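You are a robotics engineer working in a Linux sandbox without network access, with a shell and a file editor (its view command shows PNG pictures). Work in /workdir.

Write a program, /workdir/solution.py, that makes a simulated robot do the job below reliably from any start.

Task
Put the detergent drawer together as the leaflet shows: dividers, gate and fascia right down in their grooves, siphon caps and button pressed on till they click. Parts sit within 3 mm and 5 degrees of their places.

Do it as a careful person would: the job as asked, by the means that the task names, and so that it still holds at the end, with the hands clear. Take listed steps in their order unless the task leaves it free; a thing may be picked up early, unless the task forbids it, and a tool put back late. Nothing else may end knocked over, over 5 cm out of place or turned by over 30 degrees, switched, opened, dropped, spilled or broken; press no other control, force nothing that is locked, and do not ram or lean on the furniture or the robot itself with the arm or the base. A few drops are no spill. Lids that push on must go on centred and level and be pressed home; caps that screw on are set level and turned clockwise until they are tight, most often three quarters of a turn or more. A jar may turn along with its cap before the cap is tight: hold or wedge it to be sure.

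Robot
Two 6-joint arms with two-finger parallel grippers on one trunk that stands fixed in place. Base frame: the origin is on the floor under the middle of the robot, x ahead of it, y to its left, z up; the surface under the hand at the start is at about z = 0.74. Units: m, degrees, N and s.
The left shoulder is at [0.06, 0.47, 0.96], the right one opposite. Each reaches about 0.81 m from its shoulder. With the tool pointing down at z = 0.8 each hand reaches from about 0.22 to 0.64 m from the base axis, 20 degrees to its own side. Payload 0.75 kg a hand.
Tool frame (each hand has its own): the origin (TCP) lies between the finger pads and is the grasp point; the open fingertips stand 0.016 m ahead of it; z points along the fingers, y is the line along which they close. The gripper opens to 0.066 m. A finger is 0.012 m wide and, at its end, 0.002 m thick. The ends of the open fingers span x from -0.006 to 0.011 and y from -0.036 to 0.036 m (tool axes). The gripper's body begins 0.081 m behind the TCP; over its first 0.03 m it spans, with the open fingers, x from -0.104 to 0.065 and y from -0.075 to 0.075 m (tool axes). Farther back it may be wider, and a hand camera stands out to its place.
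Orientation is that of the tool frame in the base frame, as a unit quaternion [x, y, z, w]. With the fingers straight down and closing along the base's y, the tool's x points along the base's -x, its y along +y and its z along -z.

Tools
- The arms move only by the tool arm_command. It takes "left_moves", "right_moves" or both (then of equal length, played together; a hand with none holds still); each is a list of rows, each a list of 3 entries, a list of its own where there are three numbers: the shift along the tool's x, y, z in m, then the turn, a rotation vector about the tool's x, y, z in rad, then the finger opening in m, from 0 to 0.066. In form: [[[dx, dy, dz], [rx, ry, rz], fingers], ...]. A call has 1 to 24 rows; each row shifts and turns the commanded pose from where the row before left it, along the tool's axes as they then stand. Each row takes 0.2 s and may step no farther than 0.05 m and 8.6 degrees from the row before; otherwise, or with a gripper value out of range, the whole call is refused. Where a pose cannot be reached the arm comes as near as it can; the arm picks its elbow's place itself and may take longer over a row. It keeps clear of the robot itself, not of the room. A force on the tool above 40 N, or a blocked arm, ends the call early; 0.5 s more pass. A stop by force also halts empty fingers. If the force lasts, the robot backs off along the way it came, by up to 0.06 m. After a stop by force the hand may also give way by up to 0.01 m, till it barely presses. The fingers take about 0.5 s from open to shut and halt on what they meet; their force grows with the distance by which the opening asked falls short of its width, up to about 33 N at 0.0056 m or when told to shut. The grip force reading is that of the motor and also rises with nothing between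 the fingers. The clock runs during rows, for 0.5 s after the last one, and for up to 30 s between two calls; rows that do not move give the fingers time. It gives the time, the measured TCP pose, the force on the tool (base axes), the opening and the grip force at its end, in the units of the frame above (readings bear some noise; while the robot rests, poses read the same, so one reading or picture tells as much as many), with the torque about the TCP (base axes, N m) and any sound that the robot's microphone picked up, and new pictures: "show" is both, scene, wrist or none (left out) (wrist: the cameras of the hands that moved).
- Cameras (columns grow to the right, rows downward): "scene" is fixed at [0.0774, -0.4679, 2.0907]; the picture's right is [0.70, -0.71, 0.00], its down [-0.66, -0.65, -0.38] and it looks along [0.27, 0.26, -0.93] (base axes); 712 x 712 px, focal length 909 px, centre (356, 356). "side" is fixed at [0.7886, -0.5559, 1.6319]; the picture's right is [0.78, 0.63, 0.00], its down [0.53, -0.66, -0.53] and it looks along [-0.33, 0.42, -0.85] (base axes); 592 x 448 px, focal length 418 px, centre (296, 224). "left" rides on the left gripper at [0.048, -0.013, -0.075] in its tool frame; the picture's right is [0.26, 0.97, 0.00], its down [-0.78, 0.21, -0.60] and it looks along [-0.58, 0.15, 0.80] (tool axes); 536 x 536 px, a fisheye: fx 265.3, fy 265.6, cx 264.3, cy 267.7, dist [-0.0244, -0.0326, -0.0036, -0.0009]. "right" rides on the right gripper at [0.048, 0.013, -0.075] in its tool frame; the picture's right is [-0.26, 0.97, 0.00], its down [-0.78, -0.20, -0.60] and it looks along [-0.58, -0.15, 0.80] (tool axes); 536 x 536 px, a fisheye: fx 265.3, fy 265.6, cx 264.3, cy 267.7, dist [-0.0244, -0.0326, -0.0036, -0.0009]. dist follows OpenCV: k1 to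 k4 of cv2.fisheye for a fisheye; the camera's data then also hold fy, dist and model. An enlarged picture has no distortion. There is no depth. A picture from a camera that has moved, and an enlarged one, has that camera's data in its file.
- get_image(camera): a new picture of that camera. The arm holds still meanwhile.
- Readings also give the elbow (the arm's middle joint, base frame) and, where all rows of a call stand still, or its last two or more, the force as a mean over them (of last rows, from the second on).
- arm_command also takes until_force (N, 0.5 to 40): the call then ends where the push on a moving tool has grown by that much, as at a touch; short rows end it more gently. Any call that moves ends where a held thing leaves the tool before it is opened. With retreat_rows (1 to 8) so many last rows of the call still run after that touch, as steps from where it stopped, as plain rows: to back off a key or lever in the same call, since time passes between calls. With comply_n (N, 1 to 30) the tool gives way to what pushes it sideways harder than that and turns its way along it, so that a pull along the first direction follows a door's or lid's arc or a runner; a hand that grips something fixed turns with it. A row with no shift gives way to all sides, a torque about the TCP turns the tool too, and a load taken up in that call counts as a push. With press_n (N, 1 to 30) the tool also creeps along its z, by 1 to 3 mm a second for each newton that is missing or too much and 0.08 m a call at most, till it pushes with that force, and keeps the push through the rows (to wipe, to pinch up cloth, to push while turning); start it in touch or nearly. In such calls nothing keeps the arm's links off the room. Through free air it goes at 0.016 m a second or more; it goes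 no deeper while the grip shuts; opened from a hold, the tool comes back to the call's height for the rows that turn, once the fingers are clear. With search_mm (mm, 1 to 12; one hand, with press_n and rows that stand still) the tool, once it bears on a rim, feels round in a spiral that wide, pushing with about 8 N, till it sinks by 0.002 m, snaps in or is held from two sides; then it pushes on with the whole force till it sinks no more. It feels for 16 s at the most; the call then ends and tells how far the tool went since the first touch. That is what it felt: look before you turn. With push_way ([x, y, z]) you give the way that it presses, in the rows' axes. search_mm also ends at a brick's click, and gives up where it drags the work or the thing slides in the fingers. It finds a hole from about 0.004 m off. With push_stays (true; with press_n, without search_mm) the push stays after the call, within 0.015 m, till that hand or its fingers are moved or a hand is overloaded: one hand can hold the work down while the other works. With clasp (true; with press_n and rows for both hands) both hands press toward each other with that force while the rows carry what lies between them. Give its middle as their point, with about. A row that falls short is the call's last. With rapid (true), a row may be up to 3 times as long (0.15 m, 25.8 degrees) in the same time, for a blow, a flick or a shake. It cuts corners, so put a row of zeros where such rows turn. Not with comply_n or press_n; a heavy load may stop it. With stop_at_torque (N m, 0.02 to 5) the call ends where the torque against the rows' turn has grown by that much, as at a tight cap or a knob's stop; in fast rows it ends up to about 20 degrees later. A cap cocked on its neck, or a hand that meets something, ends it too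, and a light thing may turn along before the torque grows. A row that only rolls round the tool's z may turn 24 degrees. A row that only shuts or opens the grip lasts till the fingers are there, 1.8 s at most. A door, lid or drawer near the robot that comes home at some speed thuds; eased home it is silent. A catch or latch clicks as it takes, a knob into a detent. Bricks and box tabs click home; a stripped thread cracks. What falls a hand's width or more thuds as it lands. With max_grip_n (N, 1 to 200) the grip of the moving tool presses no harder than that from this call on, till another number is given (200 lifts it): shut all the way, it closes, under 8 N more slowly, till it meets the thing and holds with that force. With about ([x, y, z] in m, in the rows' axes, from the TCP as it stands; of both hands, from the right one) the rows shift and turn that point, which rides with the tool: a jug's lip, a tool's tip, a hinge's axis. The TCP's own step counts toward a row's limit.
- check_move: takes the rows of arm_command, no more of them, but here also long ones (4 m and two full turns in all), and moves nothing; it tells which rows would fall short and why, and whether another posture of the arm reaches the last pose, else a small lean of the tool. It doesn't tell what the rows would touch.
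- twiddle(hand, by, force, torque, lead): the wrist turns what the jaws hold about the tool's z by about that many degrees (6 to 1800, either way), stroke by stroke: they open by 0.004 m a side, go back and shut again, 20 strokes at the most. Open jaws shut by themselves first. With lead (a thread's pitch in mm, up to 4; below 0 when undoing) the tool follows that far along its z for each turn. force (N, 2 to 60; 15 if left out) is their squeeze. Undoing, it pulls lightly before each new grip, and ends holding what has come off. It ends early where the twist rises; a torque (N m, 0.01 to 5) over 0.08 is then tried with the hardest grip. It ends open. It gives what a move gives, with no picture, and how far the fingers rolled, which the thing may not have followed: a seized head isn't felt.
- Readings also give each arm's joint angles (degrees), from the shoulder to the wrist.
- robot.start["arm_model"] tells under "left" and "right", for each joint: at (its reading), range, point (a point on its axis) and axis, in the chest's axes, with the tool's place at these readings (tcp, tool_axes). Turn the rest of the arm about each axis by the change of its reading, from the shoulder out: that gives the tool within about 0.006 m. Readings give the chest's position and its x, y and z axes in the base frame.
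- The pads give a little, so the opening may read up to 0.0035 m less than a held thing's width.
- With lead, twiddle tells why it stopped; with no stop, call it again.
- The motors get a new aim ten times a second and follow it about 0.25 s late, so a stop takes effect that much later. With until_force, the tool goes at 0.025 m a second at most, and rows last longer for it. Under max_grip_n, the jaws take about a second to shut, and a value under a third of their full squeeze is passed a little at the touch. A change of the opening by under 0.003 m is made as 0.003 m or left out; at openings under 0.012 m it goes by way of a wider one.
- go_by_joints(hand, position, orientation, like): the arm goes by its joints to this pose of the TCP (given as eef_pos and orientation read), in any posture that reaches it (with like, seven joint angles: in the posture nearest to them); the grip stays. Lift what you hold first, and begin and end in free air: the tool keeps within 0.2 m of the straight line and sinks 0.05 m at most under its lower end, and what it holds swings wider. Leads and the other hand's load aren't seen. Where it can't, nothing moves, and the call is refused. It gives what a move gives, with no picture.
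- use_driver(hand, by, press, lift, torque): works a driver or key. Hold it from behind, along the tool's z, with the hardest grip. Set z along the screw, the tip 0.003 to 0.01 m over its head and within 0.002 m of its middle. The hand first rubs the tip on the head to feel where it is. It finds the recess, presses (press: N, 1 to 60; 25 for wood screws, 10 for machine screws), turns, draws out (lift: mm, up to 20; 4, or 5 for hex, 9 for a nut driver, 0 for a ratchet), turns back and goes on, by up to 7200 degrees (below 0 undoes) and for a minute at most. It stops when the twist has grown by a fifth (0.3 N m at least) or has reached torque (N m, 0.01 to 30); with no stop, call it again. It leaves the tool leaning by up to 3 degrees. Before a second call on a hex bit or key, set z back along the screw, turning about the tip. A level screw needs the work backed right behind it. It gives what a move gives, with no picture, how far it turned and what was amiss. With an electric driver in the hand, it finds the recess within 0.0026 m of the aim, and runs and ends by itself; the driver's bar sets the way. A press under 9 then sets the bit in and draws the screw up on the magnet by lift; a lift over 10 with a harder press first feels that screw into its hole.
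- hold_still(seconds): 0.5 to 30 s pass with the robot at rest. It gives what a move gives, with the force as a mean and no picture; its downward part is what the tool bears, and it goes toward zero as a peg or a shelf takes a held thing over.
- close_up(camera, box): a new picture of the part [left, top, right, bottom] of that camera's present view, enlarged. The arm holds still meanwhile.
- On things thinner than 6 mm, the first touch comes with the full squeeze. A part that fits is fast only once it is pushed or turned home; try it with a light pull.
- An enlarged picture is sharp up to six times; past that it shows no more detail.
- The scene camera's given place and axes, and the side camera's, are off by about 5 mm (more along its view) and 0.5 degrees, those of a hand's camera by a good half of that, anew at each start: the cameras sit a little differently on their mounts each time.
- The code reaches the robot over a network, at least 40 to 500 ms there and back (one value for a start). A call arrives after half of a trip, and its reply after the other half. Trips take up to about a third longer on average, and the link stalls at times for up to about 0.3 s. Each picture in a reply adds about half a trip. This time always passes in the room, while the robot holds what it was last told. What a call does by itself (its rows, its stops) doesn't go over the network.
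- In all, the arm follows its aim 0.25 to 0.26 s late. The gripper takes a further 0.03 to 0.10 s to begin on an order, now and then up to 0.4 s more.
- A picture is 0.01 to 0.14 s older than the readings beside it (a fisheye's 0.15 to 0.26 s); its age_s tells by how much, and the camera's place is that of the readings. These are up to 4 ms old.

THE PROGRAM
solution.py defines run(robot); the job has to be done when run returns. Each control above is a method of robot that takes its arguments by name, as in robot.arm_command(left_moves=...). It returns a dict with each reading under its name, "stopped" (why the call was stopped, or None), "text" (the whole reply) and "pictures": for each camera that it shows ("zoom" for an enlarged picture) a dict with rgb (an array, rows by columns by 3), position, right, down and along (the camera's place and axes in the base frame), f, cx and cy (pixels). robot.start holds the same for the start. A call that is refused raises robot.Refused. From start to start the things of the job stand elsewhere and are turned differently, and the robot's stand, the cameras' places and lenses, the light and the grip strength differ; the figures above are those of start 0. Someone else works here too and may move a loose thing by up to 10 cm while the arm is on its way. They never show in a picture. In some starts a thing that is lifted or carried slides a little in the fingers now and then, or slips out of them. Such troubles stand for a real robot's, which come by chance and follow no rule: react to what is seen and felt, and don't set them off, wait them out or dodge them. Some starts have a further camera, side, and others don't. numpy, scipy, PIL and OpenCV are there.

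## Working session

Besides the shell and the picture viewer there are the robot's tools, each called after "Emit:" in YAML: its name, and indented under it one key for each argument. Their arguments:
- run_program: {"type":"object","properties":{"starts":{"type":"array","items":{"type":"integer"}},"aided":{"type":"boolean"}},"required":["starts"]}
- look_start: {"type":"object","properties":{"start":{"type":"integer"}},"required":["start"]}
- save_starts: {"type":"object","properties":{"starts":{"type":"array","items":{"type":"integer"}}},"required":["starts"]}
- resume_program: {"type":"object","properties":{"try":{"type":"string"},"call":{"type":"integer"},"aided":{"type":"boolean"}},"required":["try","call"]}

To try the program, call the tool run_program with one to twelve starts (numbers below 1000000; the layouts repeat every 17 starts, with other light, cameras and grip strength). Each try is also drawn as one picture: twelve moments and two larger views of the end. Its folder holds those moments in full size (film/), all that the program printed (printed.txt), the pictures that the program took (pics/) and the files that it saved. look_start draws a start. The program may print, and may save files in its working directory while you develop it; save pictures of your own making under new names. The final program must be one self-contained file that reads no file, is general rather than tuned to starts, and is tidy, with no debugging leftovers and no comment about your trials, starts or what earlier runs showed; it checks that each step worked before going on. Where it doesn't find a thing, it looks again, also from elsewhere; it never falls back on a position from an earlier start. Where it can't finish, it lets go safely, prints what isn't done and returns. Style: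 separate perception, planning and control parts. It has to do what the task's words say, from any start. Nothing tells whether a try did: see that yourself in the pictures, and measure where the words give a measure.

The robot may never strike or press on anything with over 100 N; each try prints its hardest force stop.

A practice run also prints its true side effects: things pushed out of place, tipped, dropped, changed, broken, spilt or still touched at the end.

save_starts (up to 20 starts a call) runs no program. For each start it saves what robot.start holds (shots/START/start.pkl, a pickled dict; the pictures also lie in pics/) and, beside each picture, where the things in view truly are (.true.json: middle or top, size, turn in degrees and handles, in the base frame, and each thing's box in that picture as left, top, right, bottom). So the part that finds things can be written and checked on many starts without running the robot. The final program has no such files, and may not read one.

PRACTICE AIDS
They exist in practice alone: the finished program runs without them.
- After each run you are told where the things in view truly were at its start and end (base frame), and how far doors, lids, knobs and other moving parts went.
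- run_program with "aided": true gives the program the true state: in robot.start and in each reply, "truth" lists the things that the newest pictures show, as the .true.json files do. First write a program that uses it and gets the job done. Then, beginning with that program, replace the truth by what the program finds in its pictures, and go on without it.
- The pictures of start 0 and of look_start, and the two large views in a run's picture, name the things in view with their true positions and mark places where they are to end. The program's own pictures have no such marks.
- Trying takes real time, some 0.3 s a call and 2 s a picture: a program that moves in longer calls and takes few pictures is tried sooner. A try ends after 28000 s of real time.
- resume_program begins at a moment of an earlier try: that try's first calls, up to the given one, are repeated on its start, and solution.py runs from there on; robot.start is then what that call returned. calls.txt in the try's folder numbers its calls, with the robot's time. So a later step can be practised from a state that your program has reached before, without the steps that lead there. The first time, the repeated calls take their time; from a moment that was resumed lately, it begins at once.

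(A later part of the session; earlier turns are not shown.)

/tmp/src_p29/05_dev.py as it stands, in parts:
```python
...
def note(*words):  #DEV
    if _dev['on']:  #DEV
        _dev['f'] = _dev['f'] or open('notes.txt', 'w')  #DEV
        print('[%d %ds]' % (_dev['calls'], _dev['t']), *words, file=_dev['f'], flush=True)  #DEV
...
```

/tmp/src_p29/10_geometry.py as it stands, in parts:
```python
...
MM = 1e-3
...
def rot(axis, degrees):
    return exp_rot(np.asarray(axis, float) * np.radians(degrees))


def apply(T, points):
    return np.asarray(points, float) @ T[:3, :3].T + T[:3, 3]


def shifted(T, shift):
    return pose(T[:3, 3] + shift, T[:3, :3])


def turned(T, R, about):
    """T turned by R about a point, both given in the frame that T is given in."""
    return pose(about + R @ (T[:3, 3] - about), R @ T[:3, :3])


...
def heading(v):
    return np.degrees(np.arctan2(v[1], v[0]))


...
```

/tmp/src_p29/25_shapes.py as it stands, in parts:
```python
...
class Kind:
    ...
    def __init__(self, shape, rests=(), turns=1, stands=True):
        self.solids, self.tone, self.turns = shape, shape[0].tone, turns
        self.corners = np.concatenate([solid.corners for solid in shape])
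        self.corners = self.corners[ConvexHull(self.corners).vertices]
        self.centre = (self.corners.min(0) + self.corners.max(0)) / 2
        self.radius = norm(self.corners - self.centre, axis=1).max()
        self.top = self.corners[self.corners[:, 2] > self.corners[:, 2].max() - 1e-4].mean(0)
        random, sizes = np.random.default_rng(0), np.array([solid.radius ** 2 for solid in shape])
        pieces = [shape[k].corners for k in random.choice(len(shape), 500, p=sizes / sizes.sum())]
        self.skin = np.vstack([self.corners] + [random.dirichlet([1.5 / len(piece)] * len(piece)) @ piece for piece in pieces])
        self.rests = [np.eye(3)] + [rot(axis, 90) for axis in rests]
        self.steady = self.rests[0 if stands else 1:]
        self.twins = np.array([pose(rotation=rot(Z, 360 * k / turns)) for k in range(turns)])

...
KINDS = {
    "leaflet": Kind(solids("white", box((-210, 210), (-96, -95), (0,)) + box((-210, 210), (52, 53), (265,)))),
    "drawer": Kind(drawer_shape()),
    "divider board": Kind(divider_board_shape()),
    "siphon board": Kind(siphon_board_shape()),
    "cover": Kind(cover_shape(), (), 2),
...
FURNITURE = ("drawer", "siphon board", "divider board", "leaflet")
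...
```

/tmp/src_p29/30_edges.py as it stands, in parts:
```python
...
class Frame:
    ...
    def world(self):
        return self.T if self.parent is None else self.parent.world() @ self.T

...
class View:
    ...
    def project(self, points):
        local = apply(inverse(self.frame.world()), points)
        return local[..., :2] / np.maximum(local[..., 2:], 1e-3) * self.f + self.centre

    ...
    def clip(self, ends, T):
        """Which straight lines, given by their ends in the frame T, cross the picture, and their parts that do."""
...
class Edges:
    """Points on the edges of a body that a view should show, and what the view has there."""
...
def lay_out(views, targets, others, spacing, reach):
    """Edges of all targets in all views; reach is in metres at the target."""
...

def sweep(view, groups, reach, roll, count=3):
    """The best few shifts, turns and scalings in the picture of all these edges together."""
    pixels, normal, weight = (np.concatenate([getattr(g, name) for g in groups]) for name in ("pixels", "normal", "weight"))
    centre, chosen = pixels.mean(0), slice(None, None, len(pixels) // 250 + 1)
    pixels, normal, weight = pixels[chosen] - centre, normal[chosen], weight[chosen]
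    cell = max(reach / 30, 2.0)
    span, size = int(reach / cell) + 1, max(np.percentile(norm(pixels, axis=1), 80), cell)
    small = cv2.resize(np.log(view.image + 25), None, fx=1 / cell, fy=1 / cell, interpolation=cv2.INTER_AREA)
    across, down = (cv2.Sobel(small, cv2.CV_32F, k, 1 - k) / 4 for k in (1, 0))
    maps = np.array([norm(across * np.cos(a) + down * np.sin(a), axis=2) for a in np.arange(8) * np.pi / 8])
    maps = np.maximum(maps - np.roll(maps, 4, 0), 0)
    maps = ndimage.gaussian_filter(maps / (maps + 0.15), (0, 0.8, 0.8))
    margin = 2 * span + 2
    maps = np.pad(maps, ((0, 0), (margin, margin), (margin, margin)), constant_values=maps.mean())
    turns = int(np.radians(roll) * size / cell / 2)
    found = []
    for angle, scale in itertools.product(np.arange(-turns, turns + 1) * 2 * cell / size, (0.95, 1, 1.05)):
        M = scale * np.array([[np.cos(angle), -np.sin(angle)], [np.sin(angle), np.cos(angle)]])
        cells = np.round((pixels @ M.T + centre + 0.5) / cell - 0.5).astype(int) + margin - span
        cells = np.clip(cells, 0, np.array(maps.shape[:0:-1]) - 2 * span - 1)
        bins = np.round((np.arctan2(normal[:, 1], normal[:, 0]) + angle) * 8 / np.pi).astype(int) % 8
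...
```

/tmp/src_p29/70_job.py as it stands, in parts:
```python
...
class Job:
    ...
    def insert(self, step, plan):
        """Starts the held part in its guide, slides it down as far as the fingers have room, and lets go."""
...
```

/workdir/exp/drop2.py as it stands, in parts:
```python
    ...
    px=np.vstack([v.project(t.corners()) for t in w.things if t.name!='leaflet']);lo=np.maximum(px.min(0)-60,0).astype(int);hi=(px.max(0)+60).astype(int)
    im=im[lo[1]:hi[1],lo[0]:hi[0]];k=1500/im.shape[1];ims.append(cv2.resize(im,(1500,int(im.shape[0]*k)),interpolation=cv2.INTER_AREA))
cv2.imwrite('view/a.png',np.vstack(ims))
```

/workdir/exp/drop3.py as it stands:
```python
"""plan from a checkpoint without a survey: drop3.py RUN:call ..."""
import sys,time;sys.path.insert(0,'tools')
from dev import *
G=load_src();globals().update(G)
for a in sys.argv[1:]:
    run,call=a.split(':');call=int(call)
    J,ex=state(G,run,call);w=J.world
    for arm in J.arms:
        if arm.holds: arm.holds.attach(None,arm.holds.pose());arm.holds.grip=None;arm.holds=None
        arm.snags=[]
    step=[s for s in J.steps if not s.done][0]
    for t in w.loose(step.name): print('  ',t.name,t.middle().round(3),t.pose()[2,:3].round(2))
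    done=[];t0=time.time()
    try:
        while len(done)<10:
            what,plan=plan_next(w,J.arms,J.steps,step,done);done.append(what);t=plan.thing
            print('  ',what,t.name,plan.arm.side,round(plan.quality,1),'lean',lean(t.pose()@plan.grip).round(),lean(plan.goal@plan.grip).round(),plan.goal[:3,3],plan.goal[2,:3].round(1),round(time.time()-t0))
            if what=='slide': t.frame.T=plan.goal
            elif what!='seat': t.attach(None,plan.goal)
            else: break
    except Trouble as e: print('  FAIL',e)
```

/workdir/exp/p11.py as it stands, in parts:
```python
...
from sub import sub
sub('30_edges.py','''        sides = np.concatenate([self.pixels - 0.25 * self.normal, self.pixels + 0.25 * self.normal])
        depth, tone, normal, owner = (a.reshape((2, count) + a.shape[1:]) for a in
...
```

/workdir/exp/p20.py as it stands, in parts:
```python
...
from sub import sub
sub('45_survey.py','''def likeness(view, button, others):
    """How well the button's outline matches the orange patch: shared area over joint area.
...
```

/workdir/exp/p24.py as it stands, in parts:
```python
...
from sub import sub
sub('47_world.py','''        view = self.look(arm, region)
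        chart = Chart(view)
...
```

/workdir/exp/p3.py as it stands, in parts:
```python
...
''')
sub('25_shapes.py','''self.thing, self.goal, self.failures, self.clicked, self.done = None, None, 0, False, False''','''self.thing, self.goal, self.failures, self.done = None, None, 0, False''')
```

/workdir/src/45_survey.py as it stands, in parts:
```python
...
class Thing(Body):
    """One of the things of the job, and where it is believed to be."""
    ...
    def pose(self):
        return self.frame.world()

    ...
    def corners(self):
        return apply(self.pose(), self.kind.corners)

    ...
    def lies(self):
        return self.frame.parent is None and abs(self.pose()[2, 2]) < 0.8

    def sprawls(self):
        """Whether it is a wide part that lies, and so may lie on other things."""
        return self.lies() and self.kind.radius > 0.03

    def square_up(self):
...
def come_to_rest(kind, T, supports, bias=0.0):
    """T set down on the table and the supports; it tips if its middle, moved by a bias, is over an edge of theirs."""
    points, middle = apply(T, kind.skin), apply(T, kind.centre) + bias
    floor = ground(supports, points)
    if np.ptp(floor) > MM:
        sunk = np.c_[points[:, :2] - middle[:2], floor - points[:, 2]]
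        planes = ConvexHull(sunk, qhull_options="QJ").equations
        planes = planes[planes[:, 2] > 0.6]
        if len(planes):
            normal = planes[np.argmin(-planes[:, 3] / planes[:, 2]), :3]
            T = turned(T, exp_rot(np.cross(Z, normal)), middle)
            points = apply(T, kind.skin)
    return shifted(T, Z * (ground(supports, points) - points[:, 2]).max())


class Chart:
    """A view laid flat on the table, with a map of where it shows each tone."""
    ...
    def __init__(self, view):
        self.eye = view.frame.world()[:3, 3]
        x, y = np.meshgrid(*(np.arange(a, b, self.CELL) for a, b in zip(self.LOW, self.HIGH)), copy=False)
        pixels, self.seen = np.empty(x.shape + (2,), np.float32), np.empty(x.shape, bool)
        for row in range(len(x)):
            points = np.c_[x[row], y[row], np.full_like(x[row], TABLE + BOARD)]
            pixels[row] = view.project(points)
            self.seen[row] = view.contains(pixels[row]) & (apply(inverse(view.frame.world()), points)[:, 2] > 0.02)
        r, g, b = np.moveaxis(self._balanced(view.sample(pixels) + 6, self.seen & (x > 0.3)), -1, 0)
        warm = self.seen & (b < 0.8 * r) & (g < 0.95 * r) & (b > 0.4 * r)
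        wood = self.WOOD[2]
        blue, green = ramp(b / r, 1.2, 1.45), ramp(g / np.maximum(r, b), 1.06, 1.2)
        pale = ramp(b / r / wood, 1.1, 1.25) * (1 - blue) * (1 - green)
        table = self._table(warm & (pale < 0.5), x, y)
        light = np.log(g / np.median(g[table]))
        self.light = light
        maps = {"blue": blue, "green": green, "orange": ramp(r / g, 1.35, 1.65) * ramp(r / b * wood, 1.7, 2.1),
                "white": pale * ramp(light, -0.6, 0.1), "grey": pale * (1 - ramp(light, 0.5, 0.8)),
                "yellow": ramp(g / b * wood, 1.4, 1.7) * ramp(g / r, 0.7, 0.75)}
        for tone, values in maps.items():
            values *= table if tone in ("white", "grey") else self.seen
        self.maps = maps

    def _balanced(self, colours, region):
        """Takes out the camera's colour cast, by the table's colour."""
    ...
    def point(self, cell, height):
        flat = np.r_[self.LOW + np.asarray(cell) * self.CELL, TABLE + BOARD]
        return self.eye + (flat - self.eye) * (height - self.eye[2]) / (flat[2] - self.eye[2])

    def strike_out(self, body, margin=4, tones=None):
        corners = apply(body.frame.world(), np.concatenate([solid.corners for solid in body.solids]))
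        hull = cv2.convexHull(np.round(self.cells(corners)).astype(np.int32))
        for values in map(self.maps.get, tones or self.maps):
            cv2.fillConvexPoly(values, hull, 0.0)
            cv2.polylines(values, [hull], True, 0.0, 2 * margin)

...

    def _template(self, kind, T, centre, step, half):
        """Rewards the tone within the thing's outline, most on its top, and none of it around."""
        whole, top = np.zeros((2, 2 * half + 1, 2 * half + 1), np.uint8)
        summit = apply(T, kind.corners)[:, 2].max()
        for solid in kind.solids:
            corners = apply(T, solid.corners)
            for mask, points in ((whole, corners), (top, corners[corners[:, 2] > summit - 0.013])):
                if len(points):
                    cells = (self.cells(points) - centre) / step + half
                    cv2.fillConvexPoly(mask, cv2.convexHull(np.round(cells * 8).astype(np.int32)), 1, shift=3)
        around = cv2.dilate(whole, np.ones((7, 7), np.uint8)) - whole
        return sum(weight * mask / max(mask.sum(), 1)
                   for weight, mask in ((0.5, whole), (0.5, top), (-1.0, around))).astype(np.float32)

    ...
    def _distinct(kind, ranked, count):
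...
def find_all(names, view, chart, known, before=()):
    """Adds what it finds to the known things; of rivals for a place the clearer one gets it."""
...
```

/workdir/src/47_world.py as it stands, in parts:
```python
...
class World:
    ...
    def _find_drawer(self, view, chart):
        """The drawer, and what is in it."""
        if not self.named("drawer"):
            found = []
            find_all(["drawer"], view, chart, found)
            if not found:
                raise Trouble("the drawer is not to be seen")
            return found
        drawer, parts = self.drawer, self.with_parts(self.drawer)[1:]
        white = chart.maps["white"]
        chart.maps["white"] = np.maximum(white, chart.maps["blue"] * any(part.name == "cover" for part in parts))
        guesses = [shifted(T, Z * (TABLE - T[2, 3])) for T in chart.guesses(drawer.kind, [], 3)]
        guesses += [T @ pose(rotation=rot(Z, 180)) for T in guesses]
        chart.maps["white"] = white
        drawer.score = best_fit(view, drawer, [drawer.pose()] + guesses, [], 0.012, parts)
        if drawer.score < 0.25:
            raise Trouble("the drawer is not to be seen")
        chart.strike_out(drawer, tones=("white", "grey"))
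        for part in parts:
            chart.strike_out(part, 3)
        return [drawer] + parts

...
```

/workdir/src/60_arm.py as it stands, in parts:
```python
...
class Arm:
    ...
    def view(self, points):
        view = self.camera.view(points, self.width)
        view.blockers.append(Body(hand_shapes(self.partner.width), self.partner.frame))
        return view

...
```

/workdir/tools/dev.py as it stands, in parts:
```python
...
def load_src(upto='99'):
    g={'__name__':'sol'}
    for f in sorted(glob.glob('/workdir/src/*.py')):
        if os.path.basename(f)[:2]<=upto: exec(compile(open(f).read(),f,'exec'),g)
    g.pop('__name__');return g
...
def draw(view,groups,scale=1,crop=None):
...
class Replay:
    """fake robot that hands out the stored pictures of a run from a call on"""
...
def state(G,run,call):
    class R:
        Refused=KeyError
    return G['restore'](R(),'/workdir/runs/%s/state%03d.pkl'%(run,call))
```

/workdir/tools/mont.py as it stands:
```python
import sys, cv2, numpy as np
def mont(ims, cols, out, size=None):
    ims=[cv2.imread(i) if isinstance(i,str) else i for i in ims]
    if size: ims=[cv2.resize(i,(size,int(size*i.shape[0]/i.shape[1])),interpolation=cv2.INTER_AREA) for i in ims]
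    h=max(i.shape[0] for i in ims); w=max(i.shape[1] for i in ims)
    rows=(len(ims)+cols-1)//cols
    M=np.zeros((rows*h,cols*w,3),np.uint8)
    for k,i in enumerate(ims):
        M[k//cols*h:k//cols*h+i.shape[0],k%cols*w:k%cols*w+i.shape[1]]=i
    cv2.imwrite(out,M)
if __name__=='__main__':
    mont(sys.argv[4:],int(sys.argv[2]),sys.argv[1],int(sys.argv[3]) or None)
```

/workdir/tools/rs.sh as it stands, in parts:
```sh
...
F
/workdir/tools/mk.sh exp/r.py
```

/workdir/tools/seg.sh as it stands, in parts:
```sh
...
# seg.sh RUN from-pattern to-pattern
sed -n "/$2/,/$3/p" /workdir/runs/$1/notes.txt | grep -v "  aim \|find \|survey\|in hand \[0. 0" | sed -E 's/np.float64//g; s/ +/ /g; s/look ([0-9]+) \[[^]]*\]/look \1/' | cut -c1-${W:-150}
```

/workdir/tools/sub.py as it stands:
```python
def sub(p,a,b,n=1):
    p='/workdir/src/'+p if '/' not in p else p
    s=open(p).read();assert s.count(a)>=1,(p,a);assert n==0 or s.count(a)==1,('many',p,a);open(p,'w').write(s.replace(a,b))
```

```bash
cd /workdir; export OMP_NUM_THREADS=1 OPENBLAS_NUM_THREADS=1; grep -n "TROUBLE" runs/049_*/notes.txt | cut -c1-120; sed -n '/checkpoint done button/,$p' runs/049_start128/notes.txt | grep -v "  aim\|in hand\|find [sdl]" | sed -E 's/np.float64//g; s/ +/ /g; s/look ([0-9]+) \[[^]]*\]/look \1/' | cut -c1-140 | head -24; grep "find fascia" runs/049_start128/notes.txt | head -3
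```

```text
runs/049_start128/notes.txt:294:[296 671s] TROUBLE the cap is not where it was
runs/049_start128/notes.txt:450:[473 1055s] TROUBLE there is no way to get the fascia to its place
runs/049_start128/notes.txt:459:[486 1088s] TROUBLE the fascia is not where it was
runs/049_start128/notes.txt:469:[505 1122s] TROUBLE there is no way to get the fascia to its place
runs/049_start128/notes.txt:492:[541 1197s] TROUBLE there is no way to get the fascia to its place
runs/049_start128/notes.txt:502:[554 1226s] TROUBLE there is no way to get the fascia to its place
runs/049_start128/notes.txt:512:[567 1257s] TROUBLE there is no way to get the fascia to its place
runs/049_start128/notes.txt:522:[586 1293s] TROUBLE there is no way to get the fascia to its place
runs/049_start128/notes.txt:532:[605 1328s] TROUBLE there is no way to get the fascia to its place
runs/049_start128/notes.txt:542:[618 1359s] TROUBLE there is no way to get the fascia to its place
runs/049_start129/notes.txt:48:[54 125s] TROUBLE the right arm was stopped: stopped in row 17 (right hand): the held thi
runs/049_start129/notes.txt:99:[119 305s] TROUBLE the long divider is not where it was
runs/049_start129/notes.txt:132:[155 386s] TROUBLE there is no way to get the long divider to its place
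runs/049_start129/notes.txt:164:[190 465s] TROUBLE there is no way to get the long divider to its place
runs/049_start129/notes.txt:196:[220 539s] TROUBLE there is no way to get the long divider to its place
runs/049_start129/notes.txt:229:[250 618s] TROUBLE there is no way to get the long divider to its place
runs/049_start129/notes.txt:277:[321 798s] TROUBLE there is no way to get the long divider to its place
runs/049_start129/notes.txt:314:[369 910s] TROUBLE the long divider is not where it was
runs/049_start129/notes.txt:380:[463 1160s] TROUBLE the long divider is not where it was
runs/049_start130/notes.txt:205:[204 450s] TROUBLE the cap is not where it was
runs/049_start133/notes.txt:380:[384 845s] TROUBLE the button is not where it was
runs/049_start135/notes.txt:417:[456 995s] TROUBLE the left arm was stopped: stopped in row 6 (left hand): the held thin
[468 1036s] checkpoint done button
[468 1036s] next fascia -3.1 -5.1 best -3.0
[473 1055s] look 134 divid:0.67 fasci:0.71
[473 1055s] next fascia None -inf best -inf
[473 1055s] TROUBLE there is no way to get the fascia to its place
[473 1055s] checkpoint trouble
[482 1065s] find fascia 0.32
[482 1065s] survey [('drawer', (0.74)), ('gate', 0.0), ('cap', 0.0), ('long divider', 0.0), ('short divider', 0.0), ('short divider', 0.0), 
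[482 1065s] next fascia -4.9 -6.9 best -4.9
[486 1088s] look 135 divid:0.54 fasci:0.25
[486 1088s] TROUBLE the fascia is not where it was
[486 1088s] checkpoint trouble
[501 1097s] find fascia 0.34
[501 1097s] survey [('drawer', (0.72)), ('gate', 0.0), ('cap', 0.0), ('long divider', 0.0), ('short divider', 0.0), ('short divider', 0.0), 
[501 1097s] next fascia -4.8 -6.8 best -4.8
[505 1122s] look 136 divid:0.62 fasci:0.59
[505 1122s] next fascia None -inf best -inf
[505 1122s] TROUBLE there is no way to get the fascia to its place
[505 1122s] checkpoint trouble
[520 1131s] find fascia 0.34
[520 1131s] survey [('drawer', (0.72)), ('gate', 0.0), ('cap', 0.0), ('long divider', 0.0), ('short divider', 0.0), ('short divider', 0.0), 
[520 1131s] next fascia -5.8 -7.8 best -5.0
[520 1131s] station [ 0.4 -0.02] -70 -5.2 -5.2
[523 1155s] look 137 drawe:0.72 gate:0.65 long :0.42 short:0.41 cover:0.62 butto:0.48 divid:0.69
[20 19s] find fascia 0.33
[306 683s] find fascia 0.33
[482 1065s] find fascia 0.32
```

```bash
cd /workdir; export OMP_NUM_THREADS=1 OPENBLAS_NUM_THREADS=1; rm -f view/a.png; python3 exp/drop3.py 049_start128:473; sed -i "s/k=1500\/im.shape\[1\];ims.append(cv2.resize(im,(1500,/k=W\/im.shape[1];ims.append(cv2.resize(im,(W,/; s/^ims=\[\]/ims=[];W=int(os.environ.get('W',1000))/" exp/drop2.py; python3 exp/drop2.py 049_start128:473 2>&1 | grep -v WARN; cp view/a.png /tmp/s.png; python3 tools/mont.py view/a.png 2 800 /tmp/s.png runs/049_start128/look134.jpg
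```

```text
   fascia [0.42 0.36 0.78] [-0.38  0.02  0.93]
  FAIL there is no way to get the fascia to its place
049_start128:473 survey 9
   drawer mid [ 0.36 -0.04  0.76] up [-0.  0.  1.] yaw 0 score 0.74
   leaflet mid [0.69 0.06 0.87] up [-0.    0.01  1.  ] yaw 1 score 0.58
   fascia mid [0.43 0.36 0.78] up [-0.32 -0.09  0.94] yaw 63 score 0.32
```

View /workdir/view/a.png

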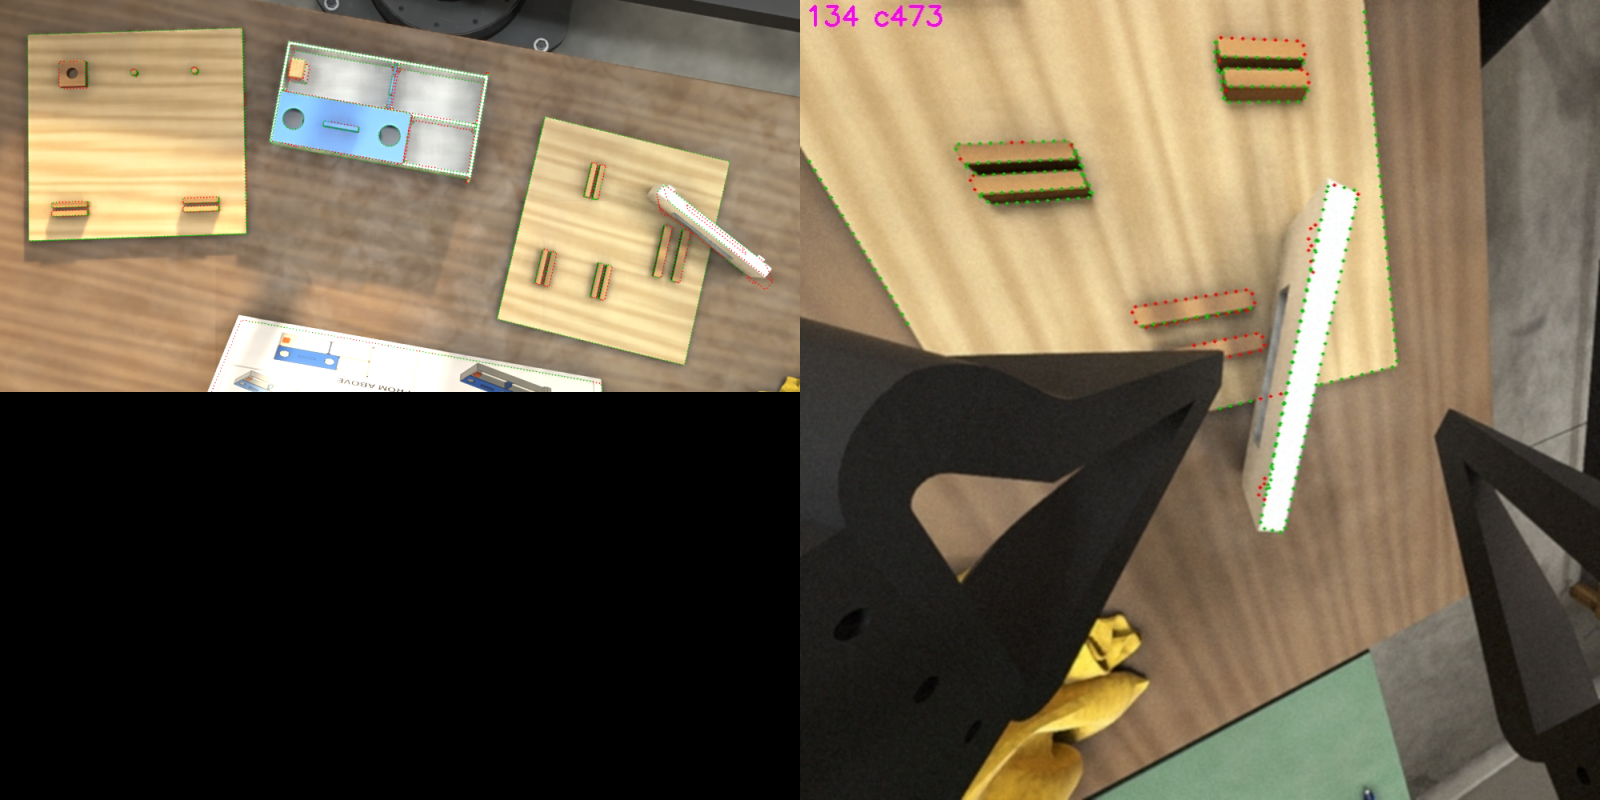

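```bash
cd /workdir; export OMP_NUM_THREADS=1 OPENBLAS_NUM_THREADS=1; cat > /tmp/p34.py <<'EOF'
import sys;sys.path.insert(0,'/workdir/tools')
from sub import sub
sub('25_shapes.py','''        self.top = self.corners[''','''        extents = np.ptp(self.corners, axis=0)
        self.thin = 1.0 * (extents < 0.3 * np.median(extents))
        self.top = self.corners[''')
sub('45_survey.py','''    """T set down on the table and the supports; it tips if its middle, moved by a bias, is over an edge of theirs."""''',
'''    """T set down on the table and the supports; it tips if its middle, moved by a bias, is over an edge of theirs.

    A plate that stands tips only along its length.
    """''')
sub('45_survey.py','''        planes = planes[planes[:, 2] > 0.6]
''','''        planes = planes[(planes[:, 2] > 0.6) & (np.abs(planes[:, :2] @ T[:2, :3] @ kind.thin) < 0.08)]
''')
EOF
python3 /tmp/p34.py; rm -f view/a.png; W=1100 python3 exp/drop2.py 049_start128:473 049_start129:54 2>&1 | grep -v WARN;  tools/n.sh 049_start129 25 60 | cut -c1-150
```

```text
049_start128:473 survey 10
   drawer mid [ 0.36 -0.04  0.76] up [-0.  0.  1.] yaw 0 score 0.74
   leaflet mid [0.69 0.06 0.87] up [-0.    0.01  1.  ] yaw 1 score 0.58
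   fascia mid [0.42 0.35 0.78] up [-0.  0.  1.] yaw -118 score 0.66
049_start129:54 survey 23
   drawer mid [0.38 0.02 0.76] up [-0.  0.  1.] yaw 2 score 0.58
   leaflet mid [0.73 0.02 0.87] up [-0.   -0.01  1.  ] yaw -3 score 0.69
   fascia mid [0.49 0.34 0.79] up [0. 0. 1.] yaw -0 score 0.49
[25 58s] slide to [0.38 0.02] -88.453 10
[25 58s] take drawer left -6.34 lean 0.0 [-113.5 -30.8 46. ] 0.003 0.013
[32 70s] gripped [-0.08 0.33 -0.25] 0.002
[38 83s] slid to [0.38 0.02] -88.076
[38 83s] next long divider -1.2 -1.2 best -1.1
[43 102s] lengthwise drawer [-2.34 -0.16] [ 0. 1. 2. 3. 11. 10. 4. 1. 1. -0. -0.]
[43 102s] take long divider right -1.25 lean 15.0 [18.52 0. 41.04] 0.003 0.013
[50 115s] gripped [ 0.07 -0.79 -0.59] 0.002
[54 125s] STOPPED right stopped in row 17 (right hand): the held thing left the tool; the commanded pose is now the measured one [0.2 0.7 0.9] []
[54 125s] TROUBLE the right arm was stopped: stopped in row 17 (right hand): the held thing left the tool; the commanded pose is now the measured one
[54 125s] checkpoint trouble
```

View /workdir/view/a.png

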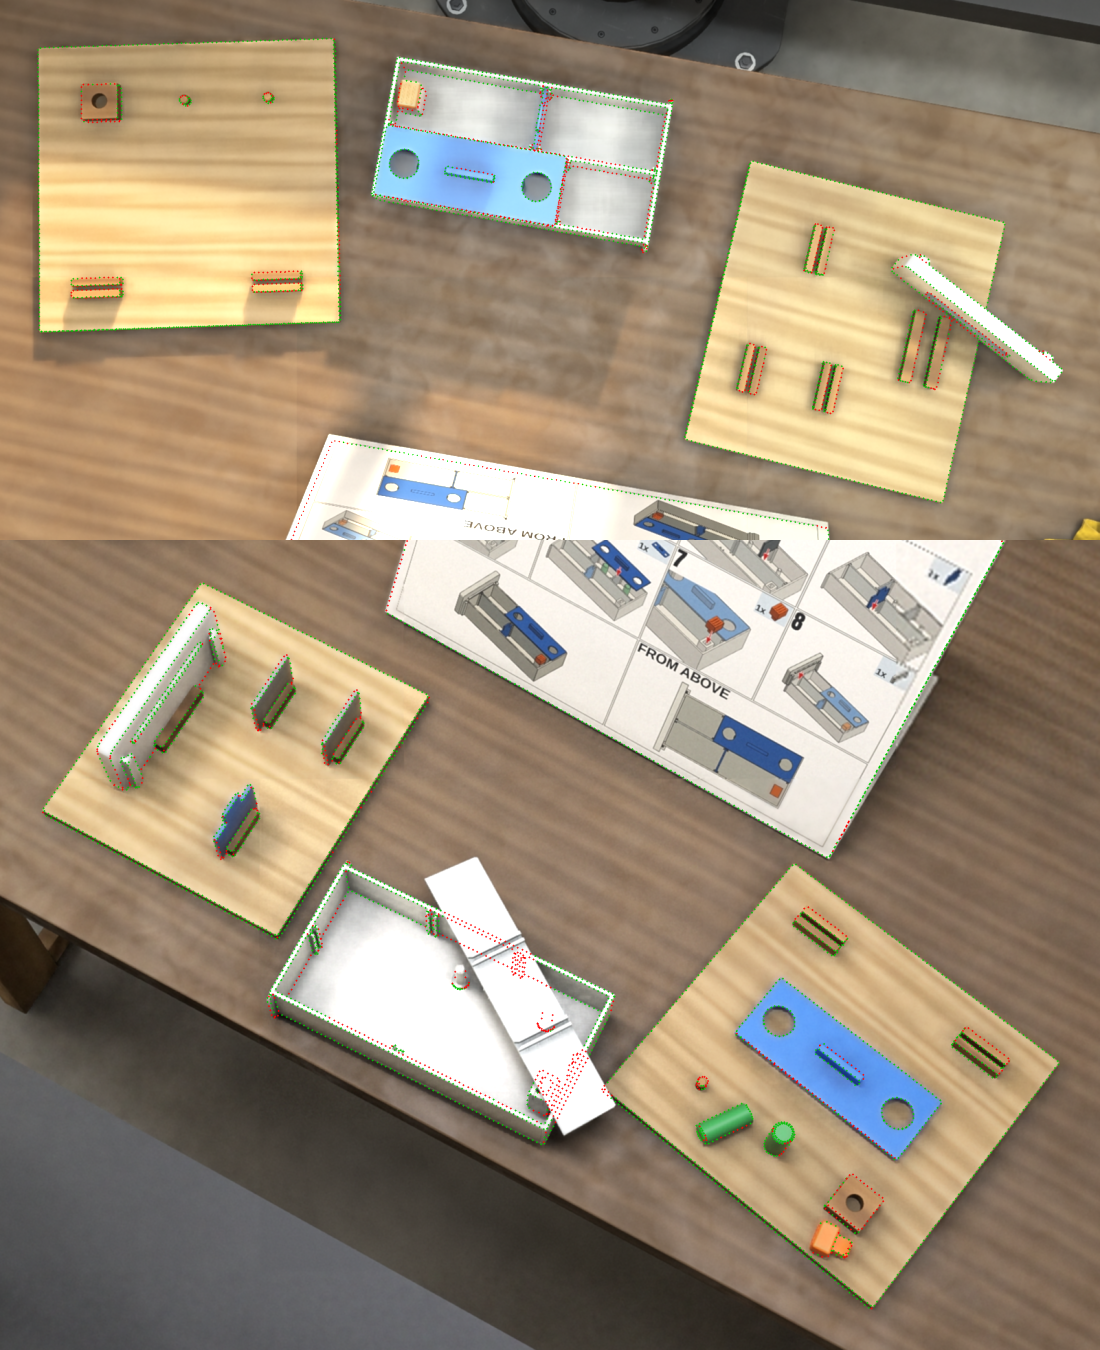

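```bash
cd /workdir; export OMP_NUM_THREADS=1 OPENBLAS_NUM_THREADS=1; cp -r src /tmp/src_p34; cat > /tmp/p35.py <<'EOF'
import sys;sys.path.insert(0,'/workdir/tools')
from sub import sub
sub('25_shapes.py','''        self.thin = 1.0 * (extents < 0.3 * np.median(extents))
''','''        self.thin, self.long = 1.0 * (extents < 0.3 * np.median(extents)), np.eye(3)[extents.argmax()]
''')
sub('45_survey.py','''        return self.lies() and self.kind.radius > 0.03
''','''        return self.lies() and self.kind.radius > 0.03 or self.name == "cover" and self.frame.parent is None
''')
sub('45_survey.py','''        self.eye = view.frame.world()[:3, 3]
        x, y = np.meshgrid''','''        self.view, self.eye = view, view.frame.world()[:3, 3]
        x, y = np.meshgrid''')
sub('45_survey.py','''        self.maps = maps

''','''        self.maps = {**maps, "any": np.maximum(maps["white"], maps["blue"])}

''')
sub('45_survey.py','''    def _template(self, kind, T, centre, step, half):''','''    def _laid_flat(self, points, along):
        """The cells at which points on edges show, and which of eight ways across the edge each one is."""
        cells = self.cells(points)
        x, y = (self.cells(points + MM * along) - cells).T
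        return cells, np.round(np.arctan2(x, -y) * 8 / np.pi).astype(int) % 8

    def _strange_edges(self, known, middle, half, step):
        """Maps round a cell, one for each of eight ways, of the edges that the known things do not account for."""
        def around(values):
            warp = np.c_[np.eye(2), half * step + step // 2 - middle]
            return cv2.warpAffine(np.float32(values), warp, ((2 * half + 1) * step,) * 2)

        maps = edge_maps(around(self.light)[..., None], 0.05) * cv2.dilate(around(self.maps["any"]), np.ones((7, 7)))
        for edges in lay_out([self.view], known, (), 3, 0):
            T = edges.body.frame.world()
            cells, ways = self._laid_flat(apply(T, edges.points), edges.along @ T[:3, :3].T)
            for cell, way, near in zip(np.tile(cells - middle + half * step + step // 2, (3, 1)), np.tile(ways, 3), np.repeat((-1, 0, 1), len(ways))):
                cv2.circle(maps[(way + near) % 8], np.round(cell).astype(int).tolist(), 2, 0.0, -1)
        maps = ndimage.maximum_filter(maps, (1, step, step))[:, step // 2::step, step // 2::step]
        return ndimage.gaussian_filter(maps, (0, 0.7, 0.7))

    def stray_guesses(self, name, known, count):
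        """Poses on the drawer, or leaning in it, at which a wide part's edges run along strange ones."""
        kind, drawer, step, span = KINDS[name], known[0], 3, 45
        spot, half = drawer.middle() + 0.02 * Z, span + int(kind.radius / self.CELL / step) + 12
        middle = self.cells(spot[None])[0]
        maps = self._strange_edges([thing for thing in known if not thing.held], middle, half, step) - 0.15
        lengthwise, found = rot(Z, -heading(kind.long)), []
        for sector, pitch, roll in itertools.product(range(0, 180, 30), (0, -12, 12), range(0, 360, 15)):
            R = rot(Z, sector) @ rot(Y, pitch) @ rot(X, roll) @ lengthwise
            T = pose(spot - R @ kind.centre, R)
            edges = Edges(self.view, Thing(name, T), (), 0.007 * self.view.f / norm(spot - self.eye), 4)
            for yaw in np.arange(-13.5, 15, 3) if len(edges.points) else ():
                P = turned(T, rot(Z, yaw), spot)
                cells, ways = self._laid_flat(apply(P, edges.points), edges.along @ P[:3, :3].T)
                corners = np.clip(np.round((cells - middle) / step).astype(int) + half - span, 0, 2 * (half - span))
                total = sum(weight * maps[way, y:y + 2 * span + 1, x:x + 2 * span + 1]
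                            for (x, y), way, weight in zip(corners, ways, np.float32(edges.weight)))
                _, best, _, at = cv2.minMaxLoc(total)
                found.append((best, shifted(P, self.point(middle + (np.array(at) - span) * step, spot[2]) - spot)))
        found.sort(key=lambda guess: -guess[0])
        note("strays", name, np.array([q for q, _ in found[:200:20]]))  #DEV
        return self._distinct(kind, found, count)

    def _template(self, kind, T, centre, step, half):''')
sub('30_edges.py','''    across, down = (cv2.Sobel(small, cv2.CV_32F, k, 1 - k) / 4 for k in (1, 0))
    maps = np.array([norm(across * np.cos(a) + down * np.sin(a), axis=2) for a in np.arange(8) * np.pi / 8])
    maps = np.maximum(maps - np.roll(maps, 4, 0), 0)
    maps = ndimage.gaussian_filter(maps / (maps + 0.15), (0, 0.8, 0.8))
''','''    maps = ndimage.gaussian_filter(edge_maps(small, 0.15), (0, 0.8, 0.8))
''')
sub('30_edges.py','''def sweep(view, groups, reach, roll, count=3):''','''def edge_maps(image, faint):
    """For each of eight ways across an edge, from 0 to 1: how clearly a picture has such an edge."""
    across, down = (cv2.Sobel(image, cv2.CV_32F, k, 1 - k).reshape(image.shape) / 4 for k in (1, 0))
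    maps = np.float32([norm(across * np.cos(a) + down * np.sin(a), axis=2) for a in np.arange(8) * np.pi / 8])
    maps = np.maximum(maps - np.roll(maps, 4, 0), 0)
    return maps / (maps + faint)


def sweep(view, groups, reach, roll, count=3):''')
sub('47_world.py','''            chart.strike_out(part, 3)
''','''            chart.strike_out(part, 3, ("grey", part.kind.tone))
''')
EOF
python3 /tmp/p35.py; cat > exp/stray.py <<'EOF'
"""stray.py RUN:call:name ... : draws the stray guesses"""
import sys,time;sys.path.insert(0,'tools')
from dev import *
G=load_src();globals().update(G)
ims=[]
for a in sys.argv[1:]:
    run,call,name=a.split(':');call=int(call)
    J,ex=state(G,run,call);w=J.world
    for arm in J.arms:
        if arm.holds: arm.holds.grip=None;arm.holds=None
    R=Replay('runs/'+run,call);w.camera.robot=R
    v=w.camera.view(w.REGION,3);chart=Chart(v);known=w._find_drawer(v,chart);find_all(FURNITURE[1:],v,chart,known,w.things)
    G['note']=lambda *a:print('     ',*a)
    t0=time.time();gs=chart.stray_guesses(name,known,8);print(a,len(gs),round(time.time()-t0))
    for T in gs[:4]:
        t=Thing(name,T);print('   ',t.middle().round(3),T[2,:3].round(2),round(heading(T[:3,:3]@t.kind.long)))
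        im=draw(v,lay_out([v],[t],[],7,0.001));c=v.project(w.drawer.middle()).astype(int);h=int(0.19*v.f/1.35)
        ims.append(cv2.resize(np.clip(im[max(c[1]-h,0):c[1]+h,max(c[0]-h,0):c[0]+h],0,255).astype(np.uint8),(400,400),interpolation=cv2.INTER_AREA))
    ims+=[np.zeros((400,400,3),np.uint8)]*(-len(ims)%4)
    G['note']=lambda *a:0
cv2.imwrite('view/a.png',np.vstack([np.hstack(ims[i:i+4]) for i in range(0,len(ims),4)]))
EOF
rm -f view/a.png; python3 exp/stray.py "046_start0:100:long divider" "046_start10:1392:long divider" "049_start129:54:long divider"
```

```text
      strays long divider [48.41 37.44 34.8  31.7  30.05 28.78 28.08 27.05 26.34 25.74]
046_start0:100:long divider 8 7
    [ 0.48 -0.19  0.78] [ 0.    0.97 -0.26] 154
    [ 0.48 -0.19  0.78] [0.21 0.69 0.69] 161
    [ 0.47 -0.19  0.78] [-0.21  0.69  0.69] 152
    [ 0.47 -0.21  0.78] [-0.21  0.25 -0.94] 152
      strays long divider [36.16 29.66 28.36 26.19 24.94 23.74 22.26 21.51 20.56 19.86]
046_start10:1392:long divider 8 7
    [0.43 0.   0.78] [-0.21 -0.69 -0.69] 88
    [ 0.43 -0.02  0.78] [-0.21  0.69  0.69] 88
    [0.43 0.01 0.78] [ 0.   -0.71  0.71] 88
    [0.43 0.01 0.78] [ 0.21 -0.85 -0.49] 92
      strays long divider [56.57 41.94 38.36 35.48 34.21 32.9  31.23 30.15 29.01 27.97]
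049_start129:54:long divider 8 6
    [ 0.41 -0.03  0.78] [ 0.    0.97 -0.26] 55
    [ 0.41 -0.03  0.78] [0.   0.87 0.5 ] 55
    [ 0.4  -0.02  0.78] [ 0.    0.71 -0.71] 55
    [ 0.41 -0.03  0.78] [ 0.   -0.97  0.26] 55
```

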